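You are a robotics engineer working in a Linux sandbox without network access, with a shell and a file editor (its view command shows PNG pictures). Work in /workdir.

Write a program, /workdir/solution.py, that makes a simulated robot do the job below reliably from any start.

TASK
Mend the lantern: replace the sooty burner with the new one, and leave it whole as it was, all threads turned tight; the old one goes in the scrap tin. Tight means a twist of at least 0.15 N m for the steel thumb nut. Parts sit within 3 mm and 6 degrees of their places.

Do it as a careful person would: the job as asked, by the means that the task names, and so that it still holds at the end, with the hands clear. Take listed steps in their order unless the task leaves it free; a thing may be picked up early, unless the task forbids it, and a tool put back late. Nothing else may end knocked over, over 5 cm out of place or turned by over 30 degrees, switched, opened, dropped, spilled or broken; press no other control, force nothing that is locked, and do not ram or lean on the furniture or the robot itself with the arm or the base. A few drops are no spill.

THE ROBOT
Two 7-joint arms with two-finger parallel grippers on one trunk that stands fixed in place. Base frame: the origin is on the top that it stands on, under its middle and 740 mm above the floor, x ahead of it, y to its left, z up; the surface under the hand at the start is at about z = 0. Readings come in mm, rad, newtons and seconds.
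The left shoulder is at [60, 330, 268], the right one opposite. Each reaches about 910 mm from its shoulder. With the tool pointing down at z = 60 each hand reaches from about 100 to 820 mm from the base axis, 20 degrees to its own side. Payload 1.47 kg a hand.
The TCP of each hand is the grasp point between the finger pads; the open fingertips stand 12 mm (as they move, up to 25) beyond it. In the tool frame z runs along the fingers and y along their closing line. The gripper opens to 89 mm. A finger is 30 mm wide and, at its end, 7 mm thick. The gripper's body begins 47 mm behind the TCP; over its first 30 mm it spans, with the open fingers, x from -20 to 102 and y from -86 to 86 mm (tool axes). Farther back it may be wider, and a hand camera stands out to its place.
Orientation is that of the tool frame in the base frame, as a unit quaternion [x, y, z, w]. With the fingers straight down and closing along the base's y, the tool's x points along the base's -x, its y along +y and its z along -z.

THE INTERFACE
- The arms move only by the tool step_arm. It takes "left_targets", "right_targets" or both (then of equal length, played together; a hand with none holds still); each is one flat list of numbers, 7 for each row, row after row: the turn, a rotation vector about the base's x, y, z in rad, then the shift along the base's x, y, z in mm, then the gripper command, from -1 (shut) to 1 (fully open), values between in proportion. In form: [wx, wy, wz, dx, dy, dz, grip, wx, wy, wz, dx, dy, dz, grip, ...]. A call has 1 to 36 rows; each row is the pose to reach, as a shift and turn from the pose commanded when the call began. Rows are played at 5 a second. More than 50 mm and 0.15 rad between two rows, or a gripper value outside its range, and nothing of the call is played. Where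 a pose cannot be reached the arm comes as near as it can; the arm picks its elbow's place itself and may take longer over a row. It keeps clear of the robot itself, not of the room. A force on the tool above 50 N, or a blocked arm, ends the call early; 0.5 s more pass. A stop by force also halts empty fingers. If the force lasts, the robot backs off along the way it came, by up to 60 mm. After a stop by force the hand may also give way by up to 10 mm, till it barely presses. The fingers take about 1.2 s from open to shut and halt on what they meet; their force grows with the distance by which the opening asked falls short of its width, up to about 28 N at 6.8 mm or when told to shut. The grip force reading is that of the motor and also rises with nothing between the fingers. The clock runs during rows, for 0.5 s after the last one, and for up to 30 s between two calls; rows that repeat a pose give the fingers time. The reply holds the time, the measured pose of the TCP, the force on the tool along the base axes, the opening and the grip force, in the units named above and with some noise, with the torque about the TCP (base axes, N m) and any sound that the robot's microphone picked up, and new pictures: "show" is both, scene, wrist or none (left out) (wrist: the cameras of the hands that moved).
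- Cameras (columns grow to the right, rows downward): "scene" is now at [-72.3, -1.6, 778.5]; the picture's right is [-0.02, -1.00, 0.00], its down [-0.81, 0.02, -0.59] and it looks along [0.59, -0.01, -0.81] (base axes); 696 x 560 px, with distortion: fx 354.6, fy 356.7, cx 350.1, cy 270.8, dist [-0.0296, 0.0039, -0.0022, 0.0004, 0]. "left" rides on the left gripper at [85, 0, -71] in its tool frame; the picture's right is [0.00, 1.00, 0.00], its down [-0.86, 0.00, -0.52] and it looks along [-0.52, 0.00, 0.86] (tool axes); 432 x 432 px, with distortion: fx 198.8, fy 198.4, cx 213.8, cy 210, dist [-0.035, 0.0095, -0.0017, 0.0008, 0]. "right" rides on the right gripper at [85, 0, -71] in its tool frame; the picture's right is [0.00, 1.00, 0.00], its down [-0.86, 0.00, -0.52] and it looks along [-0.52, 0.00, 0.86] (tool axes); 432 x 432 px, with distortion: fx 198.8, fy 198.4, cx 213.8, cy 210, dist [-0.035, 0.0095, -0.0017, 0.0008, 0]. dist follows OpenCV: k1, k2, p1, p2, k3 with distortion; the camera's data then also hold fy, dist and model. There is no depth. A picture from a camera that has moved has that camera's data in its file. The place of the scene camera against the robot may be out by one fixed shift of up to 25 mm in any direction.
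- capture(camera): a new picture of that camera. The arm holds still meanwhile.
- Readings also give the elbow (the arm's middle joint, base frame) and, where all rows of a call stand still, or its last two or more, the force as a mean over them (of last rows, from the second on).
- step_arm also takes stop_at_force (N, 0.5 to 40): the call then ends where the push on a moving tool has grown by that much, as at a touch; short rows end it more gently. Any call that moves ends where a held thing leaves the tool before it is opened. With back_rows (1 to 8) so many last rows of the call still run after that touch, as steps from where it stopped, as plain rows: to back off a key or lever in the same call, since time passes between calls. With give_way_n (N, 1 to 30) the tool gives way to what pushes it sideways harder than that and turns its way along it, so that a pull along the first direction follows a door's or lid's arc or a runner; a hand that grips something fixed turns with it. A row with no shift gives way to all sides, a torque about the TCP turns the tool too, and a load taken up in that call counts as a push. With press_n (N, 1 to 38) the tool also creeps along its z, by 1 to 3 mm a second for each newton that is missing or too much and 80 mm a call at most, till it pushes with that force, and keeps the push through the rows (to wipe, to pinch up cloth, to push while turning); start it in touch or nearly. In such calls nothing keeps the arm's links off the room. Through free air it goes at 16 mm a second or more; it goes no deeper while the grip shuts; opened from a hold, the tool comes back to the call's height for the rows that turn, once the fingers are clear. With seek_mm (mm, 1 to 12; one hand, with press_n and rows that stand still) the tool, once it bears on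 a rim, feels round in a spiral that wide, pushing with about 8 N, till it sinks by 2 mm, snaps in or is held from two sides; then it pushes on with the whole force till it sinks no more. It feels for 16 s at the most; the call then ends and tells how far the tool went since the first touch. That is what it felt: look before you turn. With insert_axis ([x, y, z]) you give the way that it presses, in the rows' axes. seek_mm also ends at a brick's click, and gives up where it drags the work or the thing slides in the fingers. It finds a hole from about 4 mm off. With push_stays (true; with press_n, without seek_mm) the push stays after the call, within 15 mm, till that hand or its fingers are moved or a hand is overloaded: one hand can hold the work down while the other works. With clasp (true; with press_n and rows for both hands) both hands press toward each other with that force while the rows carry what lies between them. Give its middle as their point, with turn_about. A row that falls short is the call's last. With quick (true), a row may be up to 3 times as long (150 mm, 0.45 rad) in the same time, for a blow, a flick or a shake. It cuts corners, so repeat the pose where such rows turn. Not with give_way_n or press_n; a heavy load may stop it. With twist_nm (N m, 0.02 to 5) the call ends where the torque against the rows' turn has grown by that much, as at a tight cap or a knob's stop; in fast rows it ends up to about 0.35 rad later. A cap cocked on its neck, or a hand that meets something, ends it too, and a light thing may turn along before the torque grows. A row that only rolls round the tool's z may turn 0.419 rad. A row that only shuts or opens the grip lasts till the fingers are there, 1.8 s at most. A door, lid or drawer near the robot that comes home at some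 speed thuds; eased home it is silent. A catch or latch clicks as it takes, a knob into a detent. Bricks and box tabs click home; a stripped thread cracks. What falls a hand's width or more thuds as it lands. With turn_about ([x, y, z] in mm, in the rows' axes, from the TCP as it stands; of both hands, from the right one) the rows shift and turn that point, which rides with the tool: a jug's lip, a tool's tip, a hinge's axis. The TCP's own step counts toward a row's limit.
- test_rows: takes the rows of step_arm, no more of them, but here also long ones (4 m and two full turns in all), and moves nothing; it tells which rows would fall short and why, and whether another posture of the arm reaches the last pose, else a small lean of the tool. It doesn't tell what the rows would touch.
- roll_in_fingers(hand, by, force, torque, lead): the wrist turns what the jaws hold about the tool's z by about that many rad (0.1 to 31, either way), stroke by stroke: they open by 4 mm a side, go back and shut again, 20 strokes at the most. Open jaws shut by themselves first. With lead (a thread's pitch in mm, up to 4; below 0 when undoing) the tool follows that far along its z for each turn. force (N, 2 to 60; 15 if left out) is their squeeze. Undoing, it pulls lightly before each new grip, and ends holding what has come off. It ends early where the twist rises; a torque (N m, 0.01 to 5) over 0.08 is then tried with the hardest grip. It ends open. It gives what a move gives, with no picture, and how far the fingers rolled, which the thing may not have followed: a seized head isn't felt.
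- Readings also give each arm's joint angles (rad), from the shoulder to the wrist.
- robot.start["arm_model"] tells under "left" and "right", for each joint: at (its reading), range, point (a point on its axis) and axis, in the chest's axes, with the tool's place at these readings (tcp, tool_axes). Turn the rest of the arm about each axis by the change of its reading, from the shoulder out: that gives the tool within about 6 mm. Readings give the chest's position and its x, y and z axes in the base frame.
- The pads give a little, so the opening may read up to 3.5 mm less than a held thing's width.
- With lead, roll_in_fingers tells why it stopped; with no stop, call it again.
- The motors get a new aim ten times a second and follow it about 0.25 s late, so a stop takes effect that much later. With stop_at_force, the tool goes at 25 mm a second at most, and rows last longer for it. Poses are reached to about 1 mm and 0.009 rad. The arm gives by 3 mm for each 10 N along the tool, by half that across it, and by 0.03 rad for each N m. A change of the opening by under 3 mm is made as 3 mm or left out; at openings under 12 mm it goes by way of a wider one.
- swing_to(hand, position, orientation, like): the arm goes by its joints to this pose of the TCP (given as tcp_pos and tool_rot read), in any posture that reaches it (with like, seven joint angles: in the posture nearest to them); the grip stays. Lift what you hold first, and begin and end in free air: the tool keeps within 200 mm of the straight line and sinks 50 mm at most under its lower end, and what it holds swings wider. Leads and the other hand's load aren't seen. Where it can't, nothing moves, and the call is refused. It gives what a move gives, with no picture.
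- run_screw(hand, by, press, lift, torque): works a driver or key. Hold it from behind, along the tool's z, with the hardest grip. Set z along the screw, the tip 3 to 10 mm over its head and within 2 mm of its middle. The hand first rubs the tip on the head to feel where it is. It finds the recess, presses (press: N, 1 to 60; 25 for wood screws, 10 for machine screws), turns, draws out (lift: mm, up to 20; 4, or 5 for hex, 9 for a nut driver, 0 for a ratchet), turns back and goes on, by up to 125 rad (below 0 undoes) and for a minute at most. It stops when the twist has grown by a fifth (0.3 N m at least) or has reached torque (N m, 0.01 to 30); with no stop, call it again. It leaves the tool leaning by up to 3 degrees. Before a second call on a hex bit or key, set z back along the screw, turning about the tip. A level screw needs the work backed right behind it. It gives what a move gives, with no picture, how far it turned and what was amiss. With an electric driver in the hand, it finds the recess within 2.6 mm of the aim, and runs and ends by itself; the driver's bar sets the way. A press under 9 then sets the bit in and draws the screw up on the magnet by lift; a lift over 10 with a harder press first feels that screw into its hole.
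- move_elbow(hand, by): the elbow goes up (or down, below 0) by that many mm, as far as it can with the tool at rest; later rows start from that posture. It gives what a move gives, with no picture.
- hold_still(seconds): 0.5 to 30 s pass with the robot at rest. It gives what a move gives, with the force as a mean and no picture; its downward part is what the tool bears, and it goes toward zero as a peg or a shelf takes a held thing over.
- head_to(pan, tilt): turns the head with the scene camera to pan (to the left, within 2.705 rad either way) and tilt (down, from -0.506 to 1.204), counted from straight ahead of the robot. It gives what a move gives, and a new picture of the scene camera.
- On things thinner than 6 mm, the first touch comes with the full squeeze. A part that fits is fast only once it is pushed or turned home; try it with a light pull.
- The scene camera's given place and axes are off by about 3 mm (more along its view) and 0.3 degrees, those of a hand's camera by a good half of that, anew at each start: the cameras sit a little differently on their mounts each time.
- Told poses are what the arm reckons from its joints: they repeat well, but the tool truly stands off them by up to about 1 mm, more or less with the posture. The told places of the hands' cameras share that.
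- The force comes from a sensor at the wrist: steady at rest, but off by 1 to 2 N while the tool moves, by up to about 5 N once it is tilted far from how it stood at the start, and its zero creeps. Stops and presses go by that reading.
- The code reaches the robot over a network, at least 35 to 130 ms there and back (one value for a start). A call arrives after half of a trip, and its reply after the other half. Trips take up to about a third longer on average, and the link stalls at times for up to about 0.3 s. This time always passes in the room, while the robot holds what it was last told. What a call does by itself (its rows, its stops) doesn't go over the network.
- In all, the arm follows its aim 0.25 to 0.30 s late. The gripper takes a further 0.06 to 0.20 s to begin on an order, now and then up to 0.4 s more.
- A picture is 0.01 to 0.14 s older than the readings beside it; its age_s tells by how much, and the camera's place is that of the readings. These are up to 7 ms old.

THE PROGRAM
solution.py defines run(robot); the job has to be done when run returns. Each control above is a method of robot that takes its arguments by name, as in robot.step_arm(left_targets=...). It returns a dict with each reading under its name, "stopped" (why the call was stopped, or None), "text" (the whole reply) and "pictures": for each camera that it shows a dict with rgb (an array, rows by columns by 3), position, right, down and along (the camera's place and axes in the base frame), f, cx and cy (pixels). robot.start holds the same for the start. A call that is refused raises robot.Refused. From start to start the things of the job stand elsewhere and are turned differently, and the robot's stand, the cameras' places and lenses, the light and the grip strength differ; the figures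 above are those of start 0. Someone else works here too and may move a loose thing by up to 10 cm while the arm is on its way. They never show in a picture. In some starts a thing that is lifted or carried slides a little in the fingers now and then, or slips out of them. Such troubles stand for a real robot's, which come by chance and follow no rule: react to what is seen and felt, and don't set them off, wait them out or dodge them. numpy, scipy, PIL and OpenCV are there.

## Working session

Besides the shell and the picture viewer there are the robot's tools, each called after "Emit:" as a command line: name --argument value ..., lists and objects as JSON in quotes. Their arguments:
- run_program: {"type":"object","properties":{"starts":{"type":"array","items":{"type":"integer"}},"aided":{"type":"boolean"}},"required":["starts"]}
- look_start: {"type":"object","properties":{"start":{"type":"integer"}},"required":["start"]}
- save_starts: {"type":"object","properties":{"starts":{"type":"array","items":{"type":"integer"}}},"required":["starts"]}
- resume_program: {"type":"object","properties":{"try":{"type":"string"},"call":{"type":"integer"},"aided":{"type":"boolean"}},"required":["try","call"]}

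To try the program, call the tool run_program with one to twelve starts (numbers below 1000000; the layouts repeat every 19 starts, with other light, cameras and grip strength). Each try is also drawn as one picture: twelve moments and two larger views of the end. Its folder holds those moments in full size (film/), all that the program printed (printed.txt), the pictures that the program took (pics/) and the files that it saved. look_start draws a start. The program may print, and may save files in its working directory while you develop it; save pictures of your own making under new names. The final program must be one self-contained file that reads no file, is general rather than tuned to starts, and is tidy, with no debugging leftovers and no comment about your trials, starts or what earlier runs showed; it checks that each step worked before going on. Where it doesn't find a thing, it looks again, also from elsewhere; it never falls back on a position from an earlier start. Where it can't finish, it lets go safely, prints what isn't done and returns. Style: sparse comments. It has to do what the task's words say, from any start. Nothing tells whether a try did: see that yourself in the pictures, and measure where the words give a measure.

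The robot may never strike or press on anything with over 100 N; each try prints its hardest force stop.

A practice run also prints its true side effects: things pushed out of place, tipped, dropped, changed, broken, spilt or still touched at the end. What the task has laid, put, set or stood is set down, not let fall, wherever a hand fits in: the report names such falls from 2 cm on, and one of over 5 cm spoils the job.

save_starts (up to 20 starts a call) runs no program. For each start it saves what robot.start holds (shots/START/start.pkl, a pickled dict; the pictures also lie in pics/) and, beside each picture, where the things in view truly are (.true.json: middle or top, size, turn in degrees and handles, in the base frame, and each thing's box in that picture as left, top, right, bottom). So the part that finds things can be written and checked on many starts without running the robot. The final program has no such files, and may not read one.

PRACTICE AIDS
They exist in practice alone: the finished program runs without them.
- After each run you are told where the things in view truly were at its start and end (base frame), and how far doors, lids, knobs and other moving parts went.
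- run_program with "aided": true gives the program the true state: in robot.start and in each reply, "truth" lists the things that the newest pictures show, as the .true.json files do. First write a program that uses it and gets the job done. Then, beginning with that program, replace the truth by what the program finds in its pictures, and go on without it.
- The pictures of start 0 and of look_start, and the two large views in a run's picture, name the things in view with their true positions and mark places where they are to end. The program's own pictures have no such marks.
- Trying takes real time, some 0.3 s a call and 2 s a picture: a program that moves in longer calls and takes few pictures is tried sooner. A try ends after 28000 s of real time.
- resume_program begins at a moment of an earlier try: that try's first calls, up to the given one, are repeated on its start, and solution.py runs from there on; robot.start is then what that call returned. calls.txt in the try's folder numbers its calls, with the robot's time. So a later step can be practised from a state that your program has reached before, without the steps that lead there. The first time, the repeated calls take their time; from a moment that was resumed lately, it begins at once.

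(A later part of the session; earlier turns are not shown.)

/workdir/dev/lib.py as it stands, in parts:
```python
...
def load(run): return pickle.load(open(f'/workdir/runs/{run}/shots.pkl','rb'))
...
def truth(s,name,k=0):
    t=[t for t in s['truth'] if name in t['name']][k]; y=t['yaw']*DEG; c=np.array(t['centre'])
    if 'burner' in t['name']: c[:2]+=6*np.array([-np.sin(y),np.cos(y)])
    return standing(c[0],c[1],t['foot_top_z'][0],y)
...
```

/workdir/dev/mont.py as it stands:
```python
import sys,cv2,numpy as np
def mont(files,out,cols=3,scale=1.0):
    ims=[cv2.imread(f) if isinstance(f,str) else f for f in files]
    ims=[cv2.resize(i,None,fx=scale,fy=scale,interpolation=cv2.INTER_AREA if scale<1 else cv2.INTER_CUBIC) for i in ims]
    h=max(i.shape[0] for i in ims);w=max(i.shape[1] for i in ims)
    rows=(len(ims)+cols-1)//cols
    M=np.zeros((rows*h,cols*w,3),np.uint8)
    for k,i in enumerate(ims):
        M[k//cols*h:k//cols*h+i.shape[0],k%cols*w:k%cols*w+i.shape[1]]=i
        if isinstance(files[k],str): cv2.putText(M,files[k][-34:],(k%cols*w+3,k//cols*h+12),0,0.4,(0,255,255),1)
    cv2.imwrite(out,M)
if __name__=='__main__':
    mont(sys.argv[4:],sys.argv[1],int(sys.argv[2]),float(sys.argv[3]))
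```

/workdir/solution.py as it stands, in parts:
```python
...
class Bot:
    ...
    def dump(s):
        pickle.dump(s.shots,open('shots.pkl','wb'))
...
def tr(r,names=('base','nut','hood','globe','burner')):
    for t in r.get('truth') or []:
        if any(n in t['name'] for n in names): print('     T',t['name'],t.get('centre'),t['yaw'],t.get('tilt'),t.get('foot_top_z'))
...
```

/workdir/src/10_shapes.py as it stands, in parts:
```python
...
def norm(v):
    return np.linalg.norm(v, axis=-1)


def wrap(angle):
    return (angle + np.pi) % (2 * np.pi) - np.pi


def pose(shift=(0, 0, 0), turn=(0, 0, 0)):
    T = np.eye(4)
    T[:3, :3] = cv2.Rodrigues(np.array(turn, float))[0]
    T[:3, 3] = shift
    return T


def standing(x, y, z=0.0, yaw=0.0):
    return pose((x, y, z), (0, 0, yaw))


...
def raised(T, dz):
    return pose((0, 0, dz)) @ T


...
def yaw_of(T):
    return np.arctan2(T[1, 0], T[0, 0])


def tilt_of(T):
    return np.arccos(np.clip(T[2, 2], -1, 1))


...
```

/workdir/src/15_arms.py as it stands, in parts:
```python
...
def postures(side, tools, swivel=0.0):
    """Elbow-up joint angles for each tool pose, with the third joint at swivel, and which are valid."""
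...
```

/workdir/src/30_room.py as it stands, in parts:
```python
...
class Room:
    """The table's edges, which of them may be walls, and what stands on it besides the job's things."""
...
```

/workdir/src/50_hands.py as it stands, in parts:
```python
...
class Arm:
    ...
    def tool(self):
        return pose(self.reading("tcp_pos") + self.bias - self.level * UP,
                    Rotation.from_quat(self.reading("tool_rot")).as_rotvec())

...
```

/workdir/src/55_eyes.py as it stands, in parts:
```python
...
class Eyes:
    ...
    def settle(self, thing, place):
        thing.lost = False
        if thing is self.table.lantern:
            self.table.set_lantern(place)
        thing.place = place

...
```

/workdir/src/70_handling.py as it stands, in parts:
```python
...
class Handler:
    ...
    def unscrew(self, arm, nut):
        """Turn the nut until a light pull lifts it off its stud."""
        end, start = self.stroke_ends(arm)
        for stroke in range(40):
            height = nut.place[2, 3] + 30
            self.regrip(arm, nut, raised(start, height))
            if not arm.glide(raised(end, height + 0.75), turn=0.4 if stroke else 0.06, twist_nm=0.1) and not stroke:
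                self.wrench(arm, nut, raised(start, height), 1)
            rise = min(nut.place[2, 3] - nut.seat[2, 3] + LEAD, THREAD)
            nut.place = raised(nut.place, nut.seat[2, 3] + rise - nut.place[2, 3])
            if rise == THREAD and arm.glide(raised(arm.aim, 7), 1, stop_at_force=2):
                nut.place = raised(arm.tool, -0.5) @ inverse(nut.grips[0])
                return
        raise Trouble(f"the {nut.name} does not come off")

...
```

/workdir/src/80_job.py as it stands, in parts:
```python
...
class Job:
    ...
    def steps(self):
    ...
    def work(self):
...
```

```bash
cd /workdir && cat > dev/dbg.py <<'E'


# ======================= DEV ONLY =======================
import builtins, pickle, time, traceback, os
_log=open('log.txt','w'); _S={'n':0,'t':0,'truth':None,'shots':[],'job':None,'fits':[]}
def log(*a): builtins.print(*a,file=_log,flush=True)
def print(*a): builtins.print(f"[{_S['n']}]",*a); log('PRINT',*a)
def fmt(T): return 'None' if T is None else f'({T[0,3]:.1f} {T[1,3]:.1f} {T[2,3]:.1f} y{yaw_of(T)/DEG:.1f} t{tilt_of(T)/DEG:.1f})'
_KEY={'lantern':'base','scrap tin':'lan scrap'}
def _true(thing,place=None):
    place=thing.place if place is None else place
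    c=[t for t in _S['truth'] or [] if _KEY.get(thing.name,thing.name.replace('first ','').replace('second ','')) in t['name']]
    if not c: return ''
    t=min(c,key=lambda t:norm(np.array(t.get('centre') or t['top'])[:2]-place[:2,3])); y=t['yaw']*DEG; p=np.array(t.get('centre') or t['top'])
    if 'burner' in t['name']: p[:2]+=6*np.array([-np.sin(y),np.cos(y)])
    z=t.get('foot_top_z',[0])[0]
    return f"err({place[0,3]-p[0]:.1f} {place[1,3]-p[1]:.1f} {place[2,3]-z:.1f} y{0 if thing.round else wrap(yaw_of(place)-y)/DEG:.0f}) truetilt {t.get('tilt')}"
class _Robot:
    def __init__(s,r): s.r=r; s.start=r.start; s.Refused=r.Refused
    def __getattr__(s,name):
        def f(**kw):
            _S['n']+=1
            h=kw.get('hand') or ('left' if 'left_targets' in kw else 'right' if 'right_targets' in kw else _S.get('h')); _S['h']=h
            a={k:(len(v)//7 if k.endswith('targets') else np.round(v,2).tolist() if not isinstance(v,str) else v) for k,v in kw.items() if k not in('orientation','hand')}
            try: r=getattr(s.r,name)(**kw)
            except s.Refused as e: log(_S['n'],name,a,'REFUSED',e); raise
            if r.get('pictures'): _S['truth']=r.get('truth'); _S['pic']=r['pictures']
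            if name in('capture','head_to'):
                log(_S['n'],name,a)
                if name=='head_to': _S['shots'].append(dict(n=_S['n'],pic=r['pictures']['scene'],truth=r.get('truth'),state=_state(),side='scene'))
                return r
            R=Rotation.from_quat(r[h+'_tool_rot']).as_matrix(); _S['t']=r['t']
            log(_S['n'],r['t'],name[:5],h[0],' '.join(f'{k[-7:]}={v}' for k,v in a.items()),'->',r[h+'_tcp_pos'],f"y{np.degrees(np.arctan2(R[1,0],R[0,0])):.1f}",'F',r[h+'_contact_force'],'T',r[h+'_torque'][2],'w',r[h+'_gripper_width'],r[h+'_joint angles'] if name=='swing_to' else '',(r['stopped'] or '')[:90])
            for ln in r['text'].split('\n'):
                if ln and not ln.startswith(('left_','right_','chest','head pan','t:','stopped')) and 'joints allow' not in ln and 'so far' not in ln: log('   >>',ln[:300])
            return r
        return f
def _state():
    j=_S['job']
    if not hasattr(j,'arms'): return None
    T=j.table; th=[T.lantern,T.tin,*T.parts]
    return pickle.dumps(dict(things={t.name:{k:v for k,v in vars(t).items() if k in('place','seated','lost')} for t in th},
        arms={h:dict({k:v for k,v in vars(a).items() if k not in('robot','load','mount','reply')},mount=vars(a.mount),load=a.load and a.load.name,reply={k:v for k,v in a.reply.items() if k not in('pictures','truth')}) for h,a in j.arms.items()},
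        worker=j.planner.worker,home=getattr(j,'home',None),head_shift=j.eyes.head_shift))
def _restore(j,blob,room=None):
    d=pickle.loads(blob); T=j.table; th={t.name:t for t in [T.lantern,T.tin,*T.parts]}
    for n,v in d['things'].items(): vars(th[n]).update(v)
    for h,v in d['arms'].items():
        a=j.arms[h]; vars(a.mount).update(v.pop('mount')); v['load']=th.get(v['load']); vars(a).update(v)
    j.planner.worker,j.home,j.eyes.head_shift=d['worker'],d['home'],d['head_shift']
    if room: T.room=Room.__new__(Room); vars(T.room).update(room)
_refine=refine
def refine(*a,**k):
    T,q=_refine(*a,**k); _S['fits'].append((T,q,a[1])); return T,q
def _spy(cls,name,after):
    f=getattr(cls,name)
    def g(self,*a,**k):
        n=len(_S['fits']); r=None
        try: r=f(self,*a,**k); return r
        finally: after(self,a,r,_S['fits'][n:])
    setattr(cls,name,g)
def _q(fits): return ' '.join(f'q{q:.2f}{np.round((inverse(S)@T)[:3,3],1).tolist()}' for T,q,S in fits)
_spy(Eyes,'hand_view',lambda s,a,r,f:len(a)==1 and _S['shots'].append(dict(n=_S['n'],pic=_S['pic'][a[0].side],truth=_S['truth'],state=_state(),side=a[0].side)))
_spy(Eyes,'confirm',lambda s,a,r,f:log('  CONFIRM',a[0].name,'seated'*a[0].seated,fmt(a[0].place),_q(f),_true(a[0])))
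_spy(Eyes,'find',lambda s,a,r,f:log('  FIND',a[0].name,r,fmt(a[0].place),_q(f),_true(a[0])))
_spy(Eyes,'check_grip',lambda s,a,r,f:log('  GRIP',a[0].load.name,fmt(a[0].load.place),_q(f),_true(a[0].load)))
_spy(Eyes,'calibrate_hand',lambda s,a,r,f:log('  CAL',a[0].side,len(a[1]),np.round(a[0].mount.error[:3],2),np.round(a[0].mount.error[3:]/DEG,2),'level',round(a[0].level,2),'bias',np.round(a[0].bias,2),_q(f),_true(s.table.lantern)))
_spy(Eyes,'calibrate_head',lambda s,a,r,f:log('  HEAD',np.round(s.head_shift)))
_spy(Handler,'wrench',lambda s,a,r,f:log('  WRENCH',a[1].name,a[3],r))
def _mark(self,name,step,f=Job.attempt):
    log('STEP',name,'call',_S['n'],'t',_S['t'],'cpu',round(time.process_time()))
    _S.setdefault('states',{})[_S['n']]=(name,_state())
    return f(self,name,step)
Job.attempt=_mark
def run(robot):
    job=_S['job']=Job.__new__(Job)
    try:
        r=_Robot(robot)
        if RESUME:
            d=pickle.loads(RESUME); r.start=dict(robot.start,pictures={h:dict(d['pics'][h],rgb=np.zeros((432,432,3),np.uint8)) for h in HANDS})
            job.__init__(r); _restore(job,d['state'],d['room']); _S['n']=d['n']; steps=job.steps(); job.steps=lambda:steps[[n for n,_ in steps].index(d['name']):]
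        else: job.__init__(r)
        globals().get('probe',Job.work)(job)
    except Exception: print(traceback.format_exc())
    finally:
        log('END t',_S['t'],'cpu',round(time.process_time()))
        pickle.dump(dict(shots=_S['shots'],states=_S.get('states'),room=job.table.room and vars(job.table.room),start=r.start),open('rec.pkl','wb'))
E
cat > dev/mk.py <<'E'
# python dev/mk.py [final] | [run call] [probe.py]
import sys,glob,pickle,zlib,base64
a=sys.argv[1:]; s=''.join(open(f).read() for f in sorted(glob.glob('/workdir/src/*.py')))
if a[:1]!=['final']:
    extra=open(a.pop()).read() if a and a[-1].endswith('.py') else ''
    s+=open('/workdir/dev/dbg.py').read()
    if a:
        r=pickle.load(open(f'/workdir/runs/{a[0]}/rec.pkl','rb')); name,st=r['states'][int(a[1])]
        d=dict(name=name,state=st,room=r['room'],n=int(a[1]),pics={h:{k:v for k,v in r['start']['pictures'][h].items() if k!='rgb'} for h in('left','right')})
        s+=f"import zlib,base64\nRESUME=zlib.decompress(base64.b64decode({base64.b64encode(zlib.compress(pickle.dumps(d)))!r}))\n"
    else: s+="RESUME=None\n"
    s+=extra
open('/workdir/solution.py','w').write(s); compile(s,'s','exec'); print(len(s))
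E
cat > dev/fake.py <<'E'
# kinematic stand-in to shake out code errors: vision is stubbed with the truth
from lib import *
class Fake:
    class Refused(Exception): pass
    def __init__(s,i):
        s.d=load(f'0{23 if i<10 else 24}_start{i}'); s.start=s.d['start']; s.r=dict(s.start,stopped=None); s.n=0; s.t=0; s.tw=0
        s.T={h:pose(s.start[h+'_tcp_pos'],Rotation.from_quat(s.start[h+'_tool_rot']).as_rotvec()) for h in HANDS}
    def set(s,h,T,q=None,stopped=None):
        s.n+=1; s.T[h]=T; s.r=dict(s.r,stopped=stopped); s.r[h+'_tcp_pos']=T[:3,3]; s.r[h+'_tool_rot']=Rotation.from_matrix(T[:3,:3]).as_quat()
        if q is None:
            q,ok=postures(h,T,s.r[h+'_joint angles'][2]); q=q[0]
            if not ok[0]: print('UNREACH',fmt(T))
        s.r[h+'_joint angles']=q; return s.r
    def head_to(s,pan,tilt): return s.d['head'][int(np.argmin(abs(np.array([1.1,2.2,-1.1,-2.2,0])-pan)))]
    def capture(s,camera): s.pics=getattr(s,'pics',0)+1; return s.start
    def swing_to(s,hand,position,orientation,like): s.t+=2; return s.set(hand,pose(position,Rotation.from_quat(orientation).as_rotvec()),like)
    def hold_still(s,seconds):
        s.tw+=0.04; s.t+=.7
        for h in HANDS: s.r[h+'_torque']=[0,0,s.tw]
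        return s.r
    def step_arm(s,stop_at_force=None,twist_nm=None,**kw):
        (k,rows),=kw.items(); h=k.split('_')[0]; R=np.reshape(rows,(-1,7)); d=np.diff(np.vstack([np.zeros(7),R]),axis=0); s.t+=.6+.2*len(R)
        assert norm(d[:,3:6]).max()<=50 and norm(d[:,:3]).max()<=0.419 and len(R)<=36
        T=pose(turn=R[-1,:3])@s.T[h]; T[:3,3]=s.T[h][:3,3]+R[-1,3:6]; w=(R[-1,6]+1)/2*89; a=s.job.arms[h]; st=None
        if w<1: w=s.cur.width
        s.r=dict(s.r); s.r[h+'_gripper_width']=w
        if stop_at_force in(2,6) and R[-1,5]<0: T=raised(T,5); st='touch'
        if twist_nm==0.08 and s.cur.place[2,3]<156.1: st='twist'
        return s.set(h,T,None,st)
def sim(i):
    t=time.time(); R=Fake(i); tr={t['name']:t for r in R.d['head']+[R.start] for t in r['truth']}; s={'truth':list(tr.values())}
    TR={'lantern':truth(s,'base'),'new burner':truth(s,'new'),'scrap tin':standing(*tr['lan scrap']['top'][:2],0,tr['lan scrap']['yaw']*DEG)}
    def find(self,thing,views,near): self.settle(thing,TR.pop(thing.name,thing.place)); return True
    Eyes.find=find; Eyes.confirm=Eyes.check_grip=lambda *a:None; Eyes.calibrate_hand=lambda s,arm,v:setattr(arm,'calibrated',True)
    def reach(self,thing,way,*a): R.cur=thing; print(thing.name[:3]+':'+way.side[0],end=' '); return _reach(self,thing,way,*a)
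    Handler.reach=reach
    print(i,end=' '); R.job=Job(R); R.job.work(); print('    calls',R.n,'pics',R.pics,'t',round(R.t),'cpu',round(time.time()-t),R.job.eyes.head_shift.round(),flush=True)
_reach=Handler.reach
if __name__=='__main__':
    for i in map(int,sys.argv[1:]): sim(i)
E
OMP_NUM_THREADS=1 python dev/fake.py 17 3
```

```text
17 fir:r sec:r UNREACH (520.0 -260.0 98.5 y179.0 t180.0)
UNREACH (520.0 -260.0 64.5 y179.0 t180.0)
UNREACH (520.0 -260.0 38.5 y179.0 t180.0)
UNREACH (520.0 -260.0 29.5 y179.0 t180.0)
UNREACH (520.0 -260.0 29.5 y179.0 t180.0)
UNREACH (520.0 -260.0 49.5 y179.0 t180.0)
UNREACH (520.0 -260.0 78.3 y179.0 t180.0)
hoo:r glo:r soo:r new:r glo:r hoo:r fir:r sec:r The lantern is mended.
    calls 424 pics 36 t 715 cpu 13 [-11.   1. -13.]
3 lan:r fir:l sec:l hoo:l glo:l soo:l new:l glo:l hoo:l fir:l sec:l lan:l The lantern is mended.
    calls 463 pics 40 t 788 cpu 23 [ 3.  1. -7.]
```

```bash
cd /workdir && python - <<'E'
p='src/70_handling.py'; s=open(p).read()
s=s.replace("nut.place = raised(arm.tool, -0.5) @ inverse(nut.grips[0])","nut.place = standing(*(arm.tool[:3, 3] - 30.3 * UP), yaw_of(nut.place))")
open(p,'w').write(s)
E
(OMP_NUM_THREADS=1 python dev/fake.py 0 1 2 4 5 6 7 8 9 > /tmp/a.txt 2>&1 &) ; OMP_NUM_THREADS=1 python dev/fake.py 10 11 12 13 14 15 16 17 18 > /tmp/b.txt 2>&1; sleep 30; cat /tmp/a.txt /tmp/b.txt | cut -c1-220; python dev/mk.py
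```

```text
0 fir:l sec:l hoo:l glo:l soo:l new:l glo:l hoo:l fir:l sec:l The lantern is mended.
    calls 424 pics 36 t 708 cpu 22 [-11.   4. -10.]
1 fir:r sec:r hoo:r glo:r soo:l new:r glo:r hoo:r fir:r sec:r The lantern is mended.
    calls 443 pics 39 t 741 cpu 16 [ -4.  -9. -11.]
2 lan:r fir:l sec:l hoo:l glo:l soo:l new:l glo:l hoo:l fir:l sec:l lan:l The lantern is mended.
    calls 447 pics 40 t 739 cpu 25 [-9.  4. -8.]
4 lan:r fir:r sec:r hoo:r glo:r soo:r new:r glo:r hoo:r fir:r sec:r lan:r The lantern is mended.
    calls 459 pics 40 t 762 cpu 25 [-8.  4.  0.]
5 lan:r fir:r sec:r hoo:r glo:r soo:r new:r glo:r hoo:r fir:r sec:r lan:r The lantern is mended.
    calls 456 pics 40 t 756 cpu 19 [-8. -0.  1.]
6 lan:r fir:r sec:r hoo:r glo:r soo:r new:r glo:r hoo:r fir:r sec:r lan:r The lantern is mended.
    calls 456 pics 40 t 758 cpu 27 [-8. -6. -5.]
7 lan:r fir:r sec:r hoo:r glo:r soo:r new:r glo:r hoo:r fir:r sec:r lan:r The lantern is mended.
    calls 442 pics 40 t 728 cpu 16 [-9.  5. -7.]
8 lan:r fir:r sec:r hoo:r glo:r soo:r new:r glo:r hoo:r fir:r sec:r lan:r The lantern is mended.
    calls 462 pics 40 t 782 cpu 24 [ 1. -4. -2.]
10 fir:r sec:r hoo:r glo:r soo:r new:r glo:r hoo:r fir:r sec:r The lantern is mended.
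    calls 414 pics 36 t 688 cpu 18 [  6.  -1. -13.]
11 fir:l sec:l hoo:l glo:l soo:r new:r glo:l hoo:l fir:l sec:l The lantern is mended.
    calls 445 pics 39 t 747 cpu 19 [-18.   3.   6.]
12 fir:r sec:r hoo:r glo:r soo:r soo:l While trying to put the sooty burner in the scrap tin: there is no free way for the left arm
soo:l While trying to put the sooty burner in the scrap tin: there is no free way for the left arm
soo:l While trying to put the sooty burner in the scrap tin: there is no free way for the left arm
soo:l While trying to put the sooty burner in the scrap tin: there is no free way for the left arm
soo:l While trying to put the sooty burner in the scrap tin: there is no free way for the left arm
soo:l While trying to put the sooty burner in the scrap tin: there is no free way for the left arm
Not done: put the sooty burner in the scrap tin; fit the new burner; fit the globe; fit the hood; fit the first thumb nut; fit the second thumb nut; stand the lantern where it stood; move the hands clear
    calls 223 pics 21 t 363 cpu 16 [  4.  -1. -14.]
13 lan:r fir:l sec:l hoo:l glo:l soo:l new:l glo:l hoo:l fir:l sec:l lan:l The lantern is mended.
    calls 448 pics 40 t 748 cpu 19 [ 0.  3. -1.]
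14 lan:l fir:l sec:l hoo:l glo:l soo:l new:l glo:l hoo:l fir:l sec:l lan:l The lantern is mended.
    calls 451 pics 40 t 746 cpu 28 [-14.   7. -12.]
15 fir:r sec:l hoo:r glo:r soo:r new:l glo:r hoo:r fir:r sec:l The lantern is mended.
    calls 446 pics 39 t 744 cpu 12 [ -0.   5. -13.]
16 fir:l sec:l hoo:l glo:l soo:l new:l glo:l hoo:l fir:l sec:l The lantern is mended.
    calls 421 pics 36 t 702 cpu 18 [-12.  -5. -12.]
17 fir:r sec:r hoo:r glo:r soo:r new:r glo:r hoo:r fir:r sec:r The lantern is mended.
    calls 424 pics 36 t 708 cpu 15 [-11.   1. -13.]
18 lan:r fir:r sec:r hoo:r glo:r soo:r new:r glo:r hoo:r fir:r sec:r lan:r The lantern is mended.
    calls 449 pics 40 t 743 cpu 20 [-8.  6. -5.]
83340
```

Emit:
run_program --starts '[17,3,0,11]' --aided true

```text
start 17: the program ran to its end; ended at 1079 s after 657 calls; force stops 0; side effects: none; picture: runs/025_start17/film.png
truly, at the start (base frame, mm): lantern base middle [506.0, -82.0, 84.0], turned 179.0 degrees; new burner middle [489.0, 98.0, 21.0], turned -136.0 degrees; lantern globe middle [506.0, -82.0, 100.0], turned 179.0 degrees; lantern hood middle [506.0, -82.0, 178.0], turned 179.0 degrees; steel thumb nut middle [558.0, -83.0, 163.0], turned 179.0 degrees; steel thumb nut middle [454.0, -81.0, 163.0], turned 179.0 degrees; sooty burner middle [506.0, -75.0, 57.0], turned 179.0 degrees; lan scrap top [300.0, 37.0, 4.0], turned -158.0 degrees; scrap tin middle [300.0, 37.0, 14.0], turned -158.0 degrees
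truly, at the end (base frame, mm): lantern base middle [562.0, -98.0, 84.0], turned 56.0 degrees; new burner middle [568.0, -102.0, 57.0], turned 56.0 degrees; lantern globe middle [563.0, -98.0, 100.0], turned 52.0 degrees; lantern hood middle [562.0, -99.0, 178.0], turned 56.0 degrees; steel thumb nut middle [534.0, -141.0, 163.0], turned 146.0 degrees; steel thumb nut middle [591.0, -55.0, 163.0], turned 152.0 degrees; sooty burner middle [300.0, 37.0, 25.0], turned 112.0 degrees; lan scrap top [300.0, 37.0, 4.0], turned -158.0 degrees
[498] While trying to fit the first thumb nut: the lantern is not where it was
[656] While trying to fit the second thumb nut: the lantern is not where it was
[657] The lantern is mended.

start 3: the program ran to its end; ended at 1063 s after 604 calls; force stops 0; side effects: none; picture: runs/025_start3/film.png
truly, at the start (base frame, mm): lantern base middle [38.0, 187.0, 84.0], turned -101.0 degrees; new burner middle [212.0, 52.0, 21.0], turned 144.0 degrees; lantern globe middle [38.0, 187.0, 100.0], turned -101.0 degrees; lantern hood middle [38.0, 187.0, 178.0], turned -101.0 degrees; steel thumb nut middle [48.0, 238.0, 163.0], turned -101.0 degrees; steel thumb nut middle [28.0, 136.0, 163.0], turned -101.0 degrees; sooty burner middle [32.0, 189.0, 57.0], turned -101.0 degrees; lan scrap top [83.0, -143.0, 4.0], turned -105.0 degrees; lantern leaflet middle [350.0, 487.0, 133.0], turned -88.0 degrees
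truly, at the end (base frame, mm): lantern base middle [428.0, 30.0, 84.0], turned 169.0 degrees; new burner middle [429.0, 35.0, 57.0], turned 169.0 degrees; lantern globe middle [427.0, 29.0, 100.0], turned 169.0 degrees; lantern hood middle [428.0, 29.0, 178.0], turned 168.0 degrees; steel thumb nut middle [486.0, -49.0, 8.0], turned -79.0 degrees; steel thumb nut middle [377.0, 40.0, 163.0], turned 168.0 degrees; sooty burner middle [83.0, -143.0, 25.0], turned 120.0 degrees; lan scrap top [83.0, -143.0, 4.0], turned -105.0 degrees; scrap tin middle [83.0, -143.0, 14.0], turned -105.0 degrees
[604] While trying to fit the first thumb nut: the lantern is not where it was
[604] While trying to fit the second thumb nut: neither hand can move the second thumb nut
[604] While trying to fit the second thumb nut: neither hand can move the second thumb nut
[604] While trying to fit the second thumb nut: neither hand can move the second thumb nut
[604] While trying to fit the second thumb nut: neither hand can move the second thumb nut
[604] While trying to fit the second thumb nut: neither hand can move the second thumb nut
[604] While trying to fit the second thumb nut: neither hand can move the second thumb nut
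[604] Not done: fit the second thumb nut; stand the lantern where it stood; move the hands clear

start 0: the program ran to its end; ended at 922 s after 553 calls; force stops 0; side effects: none; picture: runs/025_start0/film.png
truly, at the start (base frame, mm): lantern base middle [647.0, 75.0, 84.0], turned -151.0 degrees; new burner middle [400.0, -20.0, 21.0], turned 110.0 degrees; lantern globe middle [647.0, 75.0, 100.0], turned -151.0 degrees; lantern hood middle [647.0, 75.0, 178.0], turned -151.0 degrees; steel thumb nut middle [693.0, 100.0, 163.0], turned -151.0 degrees; steel thumb nut middle [602.0, 50.0, 163.0], turned -151.0 degrees; sooty burner middle [644.0, 80.0, 57.0], turned -151.0 degrees; lan scrap top [268.0, 45.0, 4.0], turned -172.0 degrees; scrap tin middle [268.0, 45.0, 14.0], turned -172.0 degrees
truly, at the end (base frame, mm): lantern base middle [655.0, 40.0, 84.0], turned 170.0 degrees; new burner middle [656.0, 46.0, 57.0], turned 171.0 degrees; lantern globe middle [656.0, 40.0, 100.0], turned 171.0 degrees; lantern hood middle [656.0, 40.0, 178.0], turned 169.0 degrees; steel thumb nut middle [591.0, 230.0, 8.0], turned -84.0 degrees; steel thumb nut middle [603.0, 49.0, 163.0], turned -141.0 degrees; sooty burner middle [270.0, 44.0, 25.0], turned 98.0 degrees; lan scrap top [268.0, 45.0, 4.0], turned -172.0 degrees; lantern leaflet middle [764.0, -274.0, 133.0], turned -161.0 degrees; scrap tin middle [268.0, 45.0, 14.0], turned -172.0 degrees
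[553] While trying to fit the first thumb nut: the lantern is not where it was
[553] While trying to fit the second thumb nut: neither hand can move the second thumb nut
[553] While trying to fit the second thumb nut: neither hand can move the second thumb nut
[553] While trying to fit the second thumb nut: neither hand can move the second thumb nut
[553] While trying to fit the second thumb nut: neither hand can move the second thumb nut
[553] While trying to fit the second thumb nut: neither hand can move the second thumb nut
[553] While trying to fit the second thumb nut: neither hand can move the second thumb nut
[553] Not done: fit the second thumb nut; stand the lantern where it stood; move the hands clear

start 11: the program ran to its end; ended at 1451 s after 973 calls; force stops 0; side effects: none; picture: runs/025_start11/film.png
truly, at the start (base frame, mm): lantern base middle [194.0, -78.0, 84.0], turned 58.0 degrees; new burner middle [-88.0, -97.0, 21.0], turned -164.0 degrees; lantern globe middle [194.0, -78.0, 100.0], turned 58.0 degrees; lantern hood middle [194.0, -78.0, 178.0], turned 58.0 degrees; steel thumb nut middle [167.0, -122.0, 163.0], turned 58.0 degrees; steel thumb nut middle [222.0, -34.0, 163.0], turned 58.0 degrees; sooty burner middle [200.0, -81.0, 57.0], turned 58.0 degrees; lan scrap top [89.0, 82.0, 4.0], turned 124.0 degrees
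truly, at the end (base frame, mm): lantern base middle [155.0, -69.0, 84.0], turned -39.0 degrees; new burner middle [150.0, -74.0, 57.0], turned -41.0 degrees; lantern globe middle [154.0, -69.0, 100.0], turned -42.0 degrees; lantern hood middle [155.0, -70.0, 178.0], turned -40.0 degrees; steel thumb nut middle [115.0, -36.0, 163.0], turned 10.0 degrees; steel thumb nut middle [196.0, -102.0, 163.0], turned -37.0 degrees; sooty burner middle [90.0, 80.0, 25.0], turned 124.0 degrees; lan scrap top [89.0, 82.0, 4.0], turned 124.0 degrees
[478] While trying to fit the hood: the hood does not go into its seat
[588] While trying to fit the first thumb nut: the first thumb nut does not go into its seat
[672] While trying to fit the first thumb nut: the first thumb nut does not go into its seat
[849] While trying to fit the first thumb nut: the lantern is not where it was
[971] While trying to fit the second thumb nut: the lantern is not where it was
[973] The lantern is mended.
```

```bash
cd /workdir && grep -E "^(STEP|  [A-Z]|PRINT|END)" runs/025_start17/log.txt | cut -c1-190
```

```text
STEP find the lantern, the new burner and the scrap tin call 0 t 0 cpu 0
  FIND lantern True (505.4 -80.7 0.0 y178.7 t0.0) q0.87[0.4, -0.2, 0.0] err(-0.6 1.3 0.0 y-0) truetilt 0
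  FIND new burner True (493.8 94.2 -0.0 y-135.3 t0.0) q0.90[0.0, 0.4, -0.0] err(0.6 0.5 -0.0 y1) truetilt 0
  FIND scrap tin True (300.4 36.4 -0.0 y22.5 t0.0) q0.89[-0.8, -0.3, -0.0] err(0.4 -0.6 -0.0 y-179) truetilt None
  HEAD [-12.   3. -12.]
STEP bring the lantern within easy reach call 22 t 39.4 cpu 6
STEP take off the first thumb nut call 22 t 39.4 cpu 7
  CONFIRM lantern  (505.7 -81.1 -0.0 y178.9 t0.0) q0.78[-0.3, 0.4, -0.0] err(-0.3 0.9 -0.0 y-0) truetilt 0
  CAL right 3 [ 0.55  0.12 -0.11] [-0.05  0.1   0.  ] level -0.54 bias [ 0.14  0.63 -0.29] q0.79[-0.0, 0.1, -0.5] err(-0.3 0.9 0.0 y-0) truetilt 0
  CONFIRM lantern  (505.4 -81.0 -0.0 y178.8 t0.0) q0.85[0.3, -0.1, 0.0] err(-0.6 1.0 -0.0 y-0) truetilt 0
  CONFIRM first thumb nut seated (453.3 -79.8 156.0 y178.8 t0.0) q0.96[0.1, -0.0, 0.0] err(-0.7 1.2 0.0 y0) truetilt 0
  WRENCH first thumb nut 1 0.09
  GRIP first thumb nut (345.0 -119.7 69.4 y-91.5 t0.9) q0.99[-2.2, -0.4, -0.0] q0.99[-0.0, -0.4, -2.2] err(-1.0 1.3 1.4 y0) truetilt 0
  CONFIRM first thumb nut  (346.2 -119.9 -0.0 y-91.3 t0.0) q0.95[0.6, -0.7, -0.0] err(0.2 0.1 -0.0 y0) truetilt 0
STEP take off the second thumb nut call 145 t 248.2 cpu 9
  CONFIRM lantern  (504.2 -79.7 -0.0 y179.6 t0.0) q0.79[-0.2, 0.2, -0.0] err(-0.8 1.3 -0.0 y-0) truetilt 0
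  CONFIRM second thumb nut seated (556.0 -80.0 156.0 y179.6 t0.0) q0.97[0.2, -0.0, 0.0] err(-1.0 1.0 0.0 y0) truetilt 0
  WRENCH second thumb nut 1 0.060000000000000005
  GRIP second thumb nut (519.5 -259.2 67.2 y178.9 t0.3) q0.96[-0.8, -0.1, -0.0] err(-0.5 -0.2 0.2 y0) truetilt 0
  CONFIRM second thumb nut  (520.9 -258.8 -0.0 y178.8 t0.0) q0.94[-0.4, -0.4, -0.0] err(-1.1 0.2 -0.0 y0) truetilt 0
STEP take off the hood call 239 t 420.3 cpu 11
  CONFIRM lantern  (503.5 -81.1 0.0 y-177.8 t0.0) q0.73[-0.9, -0.1, 0.0] err(-1.5 0.9 0.0 y0) truetilt 0
  CONFIRM hood seated (503.1 -81.0 144.0 y-177.9 t0.0) q0.84[0.5, -0.0, -0.0] err(-0.9 1.0 -0.0 y0) truetilt 0
  GRIP hood (380.4 -258.9 68.1 y179.6 t0.5) q0.83[-0.2, -0.6, 0.0] err(-0.6 1.1 0.1 y1) truetilt 0
  CONFIRM hood  (380.7 -259.7 -0.0 y179.5 t0.0) q0.88[-0.5, 0.2, -0.0] err(-0.3 0.3 -0.0 y-0) truetilt 0
STEP take off the globe call 262 t 450.4 cpu 13
  CONFIRM lantern  (503.7 -81.6 0.0 y-178.2 t0.0) q0.69[-0.1, 0.6, -0.0] err(-1.3 0.4 0.0 y-0) truetilt 0
  CONFIRM globe seated (504.2 -82.3 50.0 y-178.2 t0.0) q0.73[-0.5, 0.7, -0.0] err(0.2 -0.3 0.0 y0) truetilt 0
  GRIP globe (589.9 -190.4 65.0 y-177.9 t0.0) q0.60[2.1, 0.6, -0.0] q0.75[-0.3, 0.0, 2.4] err(-0.1 -0.4 -0.0 y0) truetilt 0
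  CONFIRM globe  (590.7 -189.8 -0.0 y-177.9 t0.0) q0.73[0.1, 0.4, -0.0] err(-0.3 -0.8 -0.0 y0) truetilt 0
STEP put the sooty burner in the scrap tin call 286 t 483.4 cpu 14
  CONFIRM lantern  (503.3 -81.5 0.0 y-178.4 t0.0) q0.78[0.4, -0.1, 0.0] err(-1.7 0.5 0.0 y-0) truetilt 0
  CONFIRM sooty burner seated (503.0 -81.3 36.0 y-178.5 t0.0) q0.55[0.3, -0.2, 0.0] err(-1.2 0.7 0.0 y-0) truetilt 0
  GRIP sooty burner (296.2 34.2 70.1 y113.4 t0.6) q0.87[-1.5, 0.4, -0.0] q0.88[-0.4, 0.1, -2.1] err(-0.3 1.6 2.1 y0) truetilt 0
  CONFIRM scrap tin  (299.1 37.3 -0.0 y22.0 t0.0) q0.95[-0.1, -0.6, -0.0] err(-0.9 0.3 -0.0 y-180) truetilt None
  CONFIRM sooty burner  (294.5 35.0 4.0 y111.1 t0.0) q0.93[0.4, 0.1, 0.0] err(0.1 0.3 -0.0 y-1) truetilt 0
STEP fit the new burner call 310 t 518.4 cpu 15
  CONFIRM new burner  (493.2 94.5 -0.0 y-136.1 t0.0) q0.89[0.2, -0.7, 0.0] err(-0.0 0.8 -0.0 y-0) truetilt 0
  GRIP new burner (503.6 -81.5 196.8 y-178.5 t0.2) q0.89[0.3, -0.6, -0.0] err(-0.6 0.5 -0.2 y-1) truetilt 0
  CONFIRM lantern  (504.8 -81.9 0.0 y-178.0 t0.0) q0.88[-0.1, 0.4, 0.0] err(-0.2 0.1 0.0 y-0) truetilt 0
  CONFIRM lantern  (504.7 -81.9 0.0 y-178.0 t0.0) q0.88[0.1, 0.0, -0.0] err(-0.3 0.1 0.0 y-0) truetilt 0
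  CONFIRM new burner seated (504.3 -81.2 36.0 y-177.9 t0.0) q0.93[0.7, -0.2, -0.0] err(-0.9 0.8 0.0 y0) truetilt 0
STEP fit the globe call 330 t 548.8 cpu 16
  CONFIRM globe  (590.2 -189.5 -0.0 y-177.9 t0.0) q0.75[0.4, -0.3, -0.0] err(-0.8 -0.5 -0.0 y0) truetilt 0
  GRIP globe (501.3 12.6 95.9 y-178.3 t0.1) q0.66[-0.6, -0.3, 0.0] err(0.3 -0.4 -0.1 y0) truetilt 0
  CONFIRM lantern  (504.3 -81.7 0.0 y-177.8 t0.0) q0.68[0.4, -0.2, 0.0] err(-0.7 0.3 0.0 y0) truetilt 0
  GRIP globe (503.7 -81.3 60.1 y-177.7 t0.2) q0.62[0.1, -0.1, 0.0] err(-0.3 -0.3 0.1 y0) truetilt 0
  CONFIRM lantern  (504.0 -81.8 -0.0 y-178.1 t0.0) q0.76[0.3, 0.1, 0.0] err(-1.0 0.2 -0.0 y-0) truetilt 0
  CONFIRM globe seated (504.7 -81.8 50.0 y-178.0 t0.0) q0.73[0.2, 0.1, -0.0] err(-0.3 -0.8 -0.0 y0) truetilt 0
STEP fit the hood call 357 t 586.6 cpu 17
  CONFIRM hood  (380.8 -259.6 -0.0 y179.5 t0.0) q0.89[-0.1, -0.1, -0.0] err(-0.2 0.4 -0.0 y-0) truetilt 0
  GRIP hood (504.3 -81.6 196.2 y-177.9 t0.2) q0.83[0.1, -0.3, 0.0] err(0.3 0.4 0.2 y0) truetilt 0
  CONFIRM lantern  (505.2 -81.6 -0.0 y-178.1 t0.0) q0.76[0.3, -0.1, -0.0] err(0.2 0.4 -0.0 y-0) truetilt 0
  CONFIRM lantern  (505.0 -81.3 -0.0 y-178.2 t0.0) q0.83[0.1, -0.3, -0.0] err(0.0 0.7 -0.0 y-0) truetilt 0
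  CONFIRM hood seated (505.2 -81.2 144.0 y-178.0 t0.0) q0.85[0.1, -0.0, 0.0] err(-0.8 0.8 -0.0 y-0) truetilt 0
STEP fit the first thumb nut call 378 t 618.2 cpu 18
  CONFIRM first thumb nut  (345.7 -120.1 -0.0 y-91.3 t0.0) q0.96[0.2, -0.5, -0.0] err(-0.3 -0.1 -0.0 y0) truetilt 0
  GRIP first thumb nut (451.8 -83.0 226.1 y-132.9 t0.5) q0.99[-0.9, -0.3, -0.0] err(-1.2 0.0 0.1 y0) truetilt 0
  CONFIRM lantern  (504.8 -81.6 -0.0 y-178.4 t0.0) q0.76[0.3, 0.2, 0.0] err(-0.2 0.4 -0.0 y-0) truetilt 0
  GRIP first thumb nut (453.6 -82.5 170.4 y-133.4 t0.2) q0.98[0.5, 0.3, 0.0] err(-0.4 -0.5 -0.6 y0) truetilt 0
  WRENCH first thumb nut -1 0.21000000000000002
  FIND lantern True (496.8 -116.2 -0.0 y142.1 t0.0) q0.73[-0.3, 0.7, -0.0] q0.73[-0.0, 0.3, -0.0] err(-0.2 0.8 -0.0 y-1) truetilt 0
  CONFIRM lantern  (496.8 -116.2 -0.0 y142.1 t0.0) q0.21[-0.4, 1.4, -0.0] q0.73[-0.3, 0.7, -0.0] q0.73[-0.0, 0.3, -0.0] err(-0.2 0.8 -0.0 y-1) truetilt 0
PRINT While trying to fit the first thumb nut: the lantern is not where it was
STEP fit the second thumb nut call 498 t 820.5 cpu 22
  CONFIRM second thumb nut  (521.1 -258.1 0.0 y178.8 t0.0) q0.95[-0.3, 0.8, -0.0] err(-0.9 0.9 0.0 y0) truetilt 0
  GRIP second thumb nut (538.2 -148.2 226.2 y-127.9 t0.3) q0.95[-0.3, -0.5, -0.0] err(-0.8 0.8 0.2 y0) truetilt 0
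  CONFIRM lantern  (496.8 -115.9 -0.0 y141.8 t0.0) q0.81[0.2, -0.3, 0.0] err(-0.2 1.1 -0.0 y-1) truetilt 0
  WRENCH second thumb nut -1 0.16999999999999998
  WRENCH second thumb nut -1 0.24
  FIND lantern True (562.0 -97.1 0.0 y56.3 t0.0) q0.22[1.2, 0.9, -0.0] q0.78[-0.5, -0.4, 0.0] err(0.0 0.9 0.0 y0) truetilt 0
  CONFIRM lantern  (562.0 -97.1 0.0 y56.3 t0.0) q0.27[0.2, -0.5, 0.0] q0.22[1.2, 0.9, -0.0] q0.78[-0.5, -0.4, 0.0] err(0.0 0.9 0.0 y0) truetilt 0
PRINT While trying to fit the second thumb nut: the lantern is not where it was
STEP stand the lantern where it stood call 656 t 1074.5 cpu 27
STEP move the hands clear call 656 t 1074.5 cpu 27
PRINT The lantern is mended.
END t 1078.9 cpu 27
```

```bash
cd /workdir && awk '$1>=425 && $1<=499' runs/025_start17/log.txt | cut -c1-170
```

```text
425 701.4 step_ r targets=6 -> [452.7, -84.0, 187.9] y46.7 F [-0.3, 0.2, -0.6] T 0.02 w 22.4  
426 703.2 step_ r targets=4 wist_nm=0.08 -> [452.5, -84.6, 187.7] y-43.4 F [-0.1, -0.6, -0.5] T 0.03 w 22.4  
427 706.0 step_ r targets=6 -> [452.5, -84.1, 187.6] y46.9 F [-0.5, -0.1, -0.5] T 0.02 w 22.4  
428 707.8 step_ r targets=4 wist_nm=0.08 -> [452.5, -84.6, 187.4] y-43.2 F [-0.3, -0.3, -0.6] T 0.01 w 22.4  
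429 710.5 step_ r targets=6 -> [452.5, -84.4, 187.2] y46.7 F [-1.3, -0.7, -0.3] T 0.03 w 22.4  
430 712.3 step_ r targets=4 wist_nm=0.08 -> [452.7, -84.3, 186.9] y-43.2 F [-0.7, -0.6, -0.8] T 0.01 w 22.4  
431 715.3 step_ r targets=6 -> [452.9, -84.3, 186.9] y46.9 F [-0.7, 0.2, -0.5] T 0.02 w 22.4  
432 717.1 step_ r targets=4 wist_nm=0.08 -> [452.7, -84.0, 186.6] y-43.2 F [-0.5, -1.2, -0.4] T 0.0 w 22.4  
433 720.0 step_ r targets=6 -> [452.9, -84.1, 186.7] y46.9 F [-0.4, -0.7, -0.6] T 0.02 w 22.4  
434 721.4 step_ r targets=4 wist_nm=0.08 -> [452.8, -84.2, 186.4] y-43.4 F [-1.3, -1.5, 2.0] T -0.01 w 22.4  
435 724.2 step_ r targets=6 -> [453.2, -83.8, 186.9] y46.8 F [-1.1, -0.5, 0.0] T 0.03 w 22.4  
436 725.6 step_ r targets=4 wist_nm=0.08 -> [453.1, -84.4, 186.6] y-43.3 F [0.9, -3.1, 1.9] T 0.0 w 22.4  
437 728.8 step_ r targets=6 -> [452.3, -84.3, 186.2] y46.8 F [0.1, -0.6, -0.6] T 0.01 w 22.4  
438 730.5 step_ r targets=4 wist_nm=0.08 -> [452.1, -84.2, 185.9] y-43.2 F [-1.0, -1.3, 1.9] T 0.04 w 22.4  
439 733.3 step_ r targets=6 -> [452.8, -83.5, 185.5] y46.7 F [-0.1, 0.0, -0.2] T 0.02 w 22.4  
440 735.1 step_ r targets=4 wist_nm=0.08 -> [452.6, -84.4, 185.3] y-43.2 F [-0.4, -0.9, -0.3] T 0.0 w 22.4  
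441 737.9 step_ r targets=6 -> [452.5, -83.9, 185.2] y47.0 F [-0.5, 0.1, -0.4] T 0.03 w 22.4  
442 739.3 step_ r targets=4 wist_nm=0.08 -> [452.4, -84.3, 184.9] y-43.3 F [-0.9, -0.6, -0.6] T -0.01 w 22.4  
443 742.0 step_ r targets=6 -> [452.5, -84.0, 184.9] y47.0 F [-0.5, 0.0, -0.5] T 0.03 w 22.4  
444 748.0 step_ r targets=27 wist_nm=0.08 -> [452.5, -84.2, 184.6] y-43.3 F [-0.4, -0.8, -0.2] T 0.02 w 22.4  
445 750.8 step_ r targets=6 -> [452.5, -83.7, 184.6] y46.7 F [-0.3, -0.5, -0.3] T 0.03 w 22.4  
446 756.8 step_ r targets=27 wist_nm=0.08 -> [452.6, -84.2, 184.3] y-43.1 F [-0.4, -0.6, -0.4] T 0.0 w 22.4  
447 760.0 step_ r targets=6 -> [452.3, -83.8, 184.5] y47.0 F [-0.7, -0.3, -0.7] T 0.04 w 22.4  
448 766.3 step_ r targets=27 wist_nm=0.08 -> [452.3, -84.0, 184.2] y-41.7 F [-0.2, -0.4, -0.2] T -0.05 w 22.4  stopped in row 27 (right hand): the torque grew by the amou
449 769.3 step_ r targets=5 -> [452.3, -83.9, 186.2] y17.1 F [-0.2, -0.3, 0.0] T 0.04 w 23.8  
450 771.5 step_ r targets=3 -> [452.3, -83.7, 186.1] y32.2 F [0.0, -0.4, -0.6] T 0.04 w 23.8  
451 773.2 step_ r targets=3 -> [451.8, -83.9, 185.8] y46.9 F [-1.1, -0.3, -0.6] T 0.08 w 22.1  
452 774.2 step_ r targets=1 -> [451.9, -83.9, 185.8] y46.9 F [-0.2, -0.6, -0.7] T 0.02 w 28.4  
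453 775.4 hold_ r seconds=0.6 -> [451.8, -83.9, 185.8] y46.9 F [-0.2, -0.3, -0.5] T 0.02 w 28.4  
454 777.2 step_ r targets=3 -> [451.6, -83.7, 186.8] y46.9 F [-0.1, -0.9, -0.3] T 0.02 w 22.1  
455 778.3 hold_ r seconds=0.6 -> [451.6, -83.7, 186.8] y46.9 F [-0.1, -0.9, -0.2] T 0.02 w 22.1  
456 779.1 step_ r targets=1 -> [451.6, -83.7, 186.7] y44.0 F [-1.8, -1.9, 3.1] T 0.15 w 22.1  
457 780.2 hold_ r seconds=0.6 -> [451.6, -83.7, 186.7] y43.9 F [-1.8, -1.7, 3.3] T 0.09 w 22.1  
458 781.0 step_ r targets=1 -> [451.7, -83.5, 186.7] y41.2 F [-2.9, -1.0, 3.6] T 0.13 w 22.1  
459 782.1 hold_ r seconds=0.6 -> [451.7, -83.5, 186.7] y41.0 F [-2.9, -1.0, 3.6] T 0.11 w 22.1  
460 782.9 step_ r targets=1 -> [451.8, -83.3, 186.7] y38.4 F [-3.6, -2.1, 6.4] T 0.23 w 22.4  
461 784.1 hold_ r seconds=0.6 -> [452.2, -83.4, 186.8] y38.1 F [-3.5, -1.3, 5.4] T 0.14 w 22.4  
462 784.9 step_ r targets=1 -> [452.1, -83.4, 186.8] y35.5 F [-1.6, 0.5, 3.0] T 0.22 w 22.4  
463 786.0 hold_ r seconds=0.6 -> [452.1, -83.4, 186.8] y35.3 F [-1.7, 0.8, 3.0] T 0.14 w 22.4  
464 786.8 step_ r targets=1 -> [452.3, -83.2, 186.8] y32.4 F [-0.5, -0.4, 4.2] T 0.28 w 22.4  
465 788.0 hold_ r seconds=0.6 -> [452.3, -83.2, 186.8] y32.2 F [-0.8, -0.4, 3.9] T 0.17 w 22.4  
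466 788.7 step_ r targets=1 -> [452.5, -82.9, 186.7] y29.5 F [0.1, 0.1, 3.9] T 0.29 w 22.4  
467 789.9 hold_ r seconds=0.6 -> [452.5, -82.9, 186.7] y29.3 F [-0.4, 0.2, 3.9] T 0.19 w 22.4  
468 790.7 step_ r targets=1 -> [453.1, -82.5, 186.6] y26.5 F [1.0, 1.3, 3.3] T 0.21 w 22.4  
469 791.8 hold_ r seconds=0.6 -> [453.1, -82.5, 186.6] y26.3 F [0.6, 1.2, 3.3] T 0.14 w 22.4  
470 792.6 step_ r targets=1 -> [453.4, -82.8, 186.6] y23.3 F [0.7, 0.4, 3.4] T 0.25 w 22.4  
471 793.8 hold_ r seconds=0.6 -> [453.3, -82.8, 186.6] y23.2 F [0.9, 0.7, 3.7] T 0.15 w 22.4  
472 794.5 step_ r targets=1 -> [454.1, -83.1, 186.6] y20.5 F [0.0, 0.3, 5.2] T 0.25 w 22.4  
473 795.7 hold_ r seconds=0.6 -> [454.1, -83.2, 186.6] y20.4 F [0.2, 0.6, 5.6] T 0.15 w 22.4  
474 796.5 step_ r targets=1 -> [453.7, -83.3, 186.5] y17.4 F [1.1, 0.3, 3.4] T 0.19 w 22.4  
475 797.6 hold_ r seconds=0.6 -> [453.7, -83.3, 186.5] y17.2 F [1.0, 0.0, 3.4] T 0.13 w 22.4  
476 798.4 step_ r targets=1 -> [453.6, -83.3, 186.5] y14.5 F [-0.8, -1.1, 5.8] T 0.24 w 22.4  
477 799.8 hold_ r seconds=0.6 -> [453.6, -83.3, 186.5] y14.2 F [-0.5, -1.1, 6.2] T 0.16 w 22.4  
478 800.5 step_ r targets=1 -> [454.5, -83.4, 186.5] y11.4 F [2.6, 1.0, 2.9] T 0.14 w 22.4  
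479 801.7 hold_ r seconds=0.6 -> [454.5, -83.4, 186.5] y11.4 F [2.7, 0.6, 2.9] T 0.13 w 22.4  
480 802.5 step_ r targets=1 -> [454.1, -83.6, 186.4] y8.3 F [1.0, -0.2, 5.3] T 0.21 w 22.4  
481 803.7 hold_ r seconds=0.6 -> [454.1, -83.7, 186.4] y8.1 F [0.6, 0.0, 5.5] T 0.14 w 22.4  
482 804.5 step_ r targets=1 -> [454.2, -83.9, 186.4] y5.2 F [2.5, 1.0, 3.3] T 0.16 w 22.4  
483 805.6 hold_ r seconds=0.6 -> [454.1, -83.9, 186.4] y5.2 F [2.4, 1.3, 2.8] T 0.14 w 22.4  
484 806.4 step_ r targets=1 -> [453.7, -83.5, 186.4] y2.5 F [1.5, 0.8, 4.8] T 0.24 w 22.4  
485 807.6 hold_ r seconds=0.6 -> [453.6, -83.5, 186.3] y2.3 F [0.9, 0.7, 5.2] T 0.16 w 22.4  
486 808.3 step_ r targets=1 -> [453.9, -83.2, 186.3] y-0.8 F [2.1, 1.2, 3.0] T 0.19 w 22.4  
487 809.5 hold_ r seconds=0.6 -> [453.9, -83.2, 186.3] y-0.9 F [2.4, 1.7, 3.1] T 0.14 w 22.4  
488 810.4 step_ r targets=1 -> [454.1, -83.7, 186.2] y-3.7 F [1.0, 0.7, 4.8] T 0.27 w 22.4  
489 811.5 hold_ r seconds=0.6 -> [454.0, -83.7, 186.2] y-3.8 F [0.4, 0.7, 5.1] T 0.2 w 22.4  
490 812.3 step_ r targets=1 -> [453.9, -84.3, 186.2] y-6.5 F [0.8, 0.0, 3.8] T 0.17 w 22.4  
491 813.5 hold_ r seconds=0.6 -> [453.9, -84.3, 186.2] y-6.8 F [-0.2, -0.8, 4.0] T 0.23 w 22.4  
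492 814.2 step_ r targets=1 -> [454.2, -83.8, 186.2] y-9.8 F [0.5, -0.3, 5.2] T 0.26 w 22.4  
493 815.4 hold_ r seconds=0.6 -> [454.4, -83.3, 186.1] y-9.9 F [0.5, -0.3, 5.1] T 0.16 w 22.4  
494 816.2 step_ r targets=1 -> [454.8, -85.0, 186.1] y-12.9 F [2.9, -1.6, 3.6] T 0.15 w 22.4  
495 817.8 step_ r targets=1 -> [454.9, -85.1, 186.0] y-12.9 F [0.1, -0.3, -0.6] T 0.02 w 31.7  
496 818.9 step_ r targets=3 -> [451.6, -84.2, 202.8] y-12.9 F [0.0, -0.3, -0.8] T 0.01 w 31.7  
497 820.5 step_ r targets=5 -> [451.5, -84.4, 255.9] y-12.9 F [0.2, -0.4, -0.8] T 0.02 w 31.7  
498 capture {'camera': 'right'}
499 825.0 swing r like=[0.26, -0.01, 0.0, 1.97, 0.0, 1.18, 0.96] osition=[517.68, -209.72, 255.45] -> [518.3, -210.9, 255.3] y-40.5 F [-0.2, -0.1, -0.6] T 0.02 w 31.7 [0.
```

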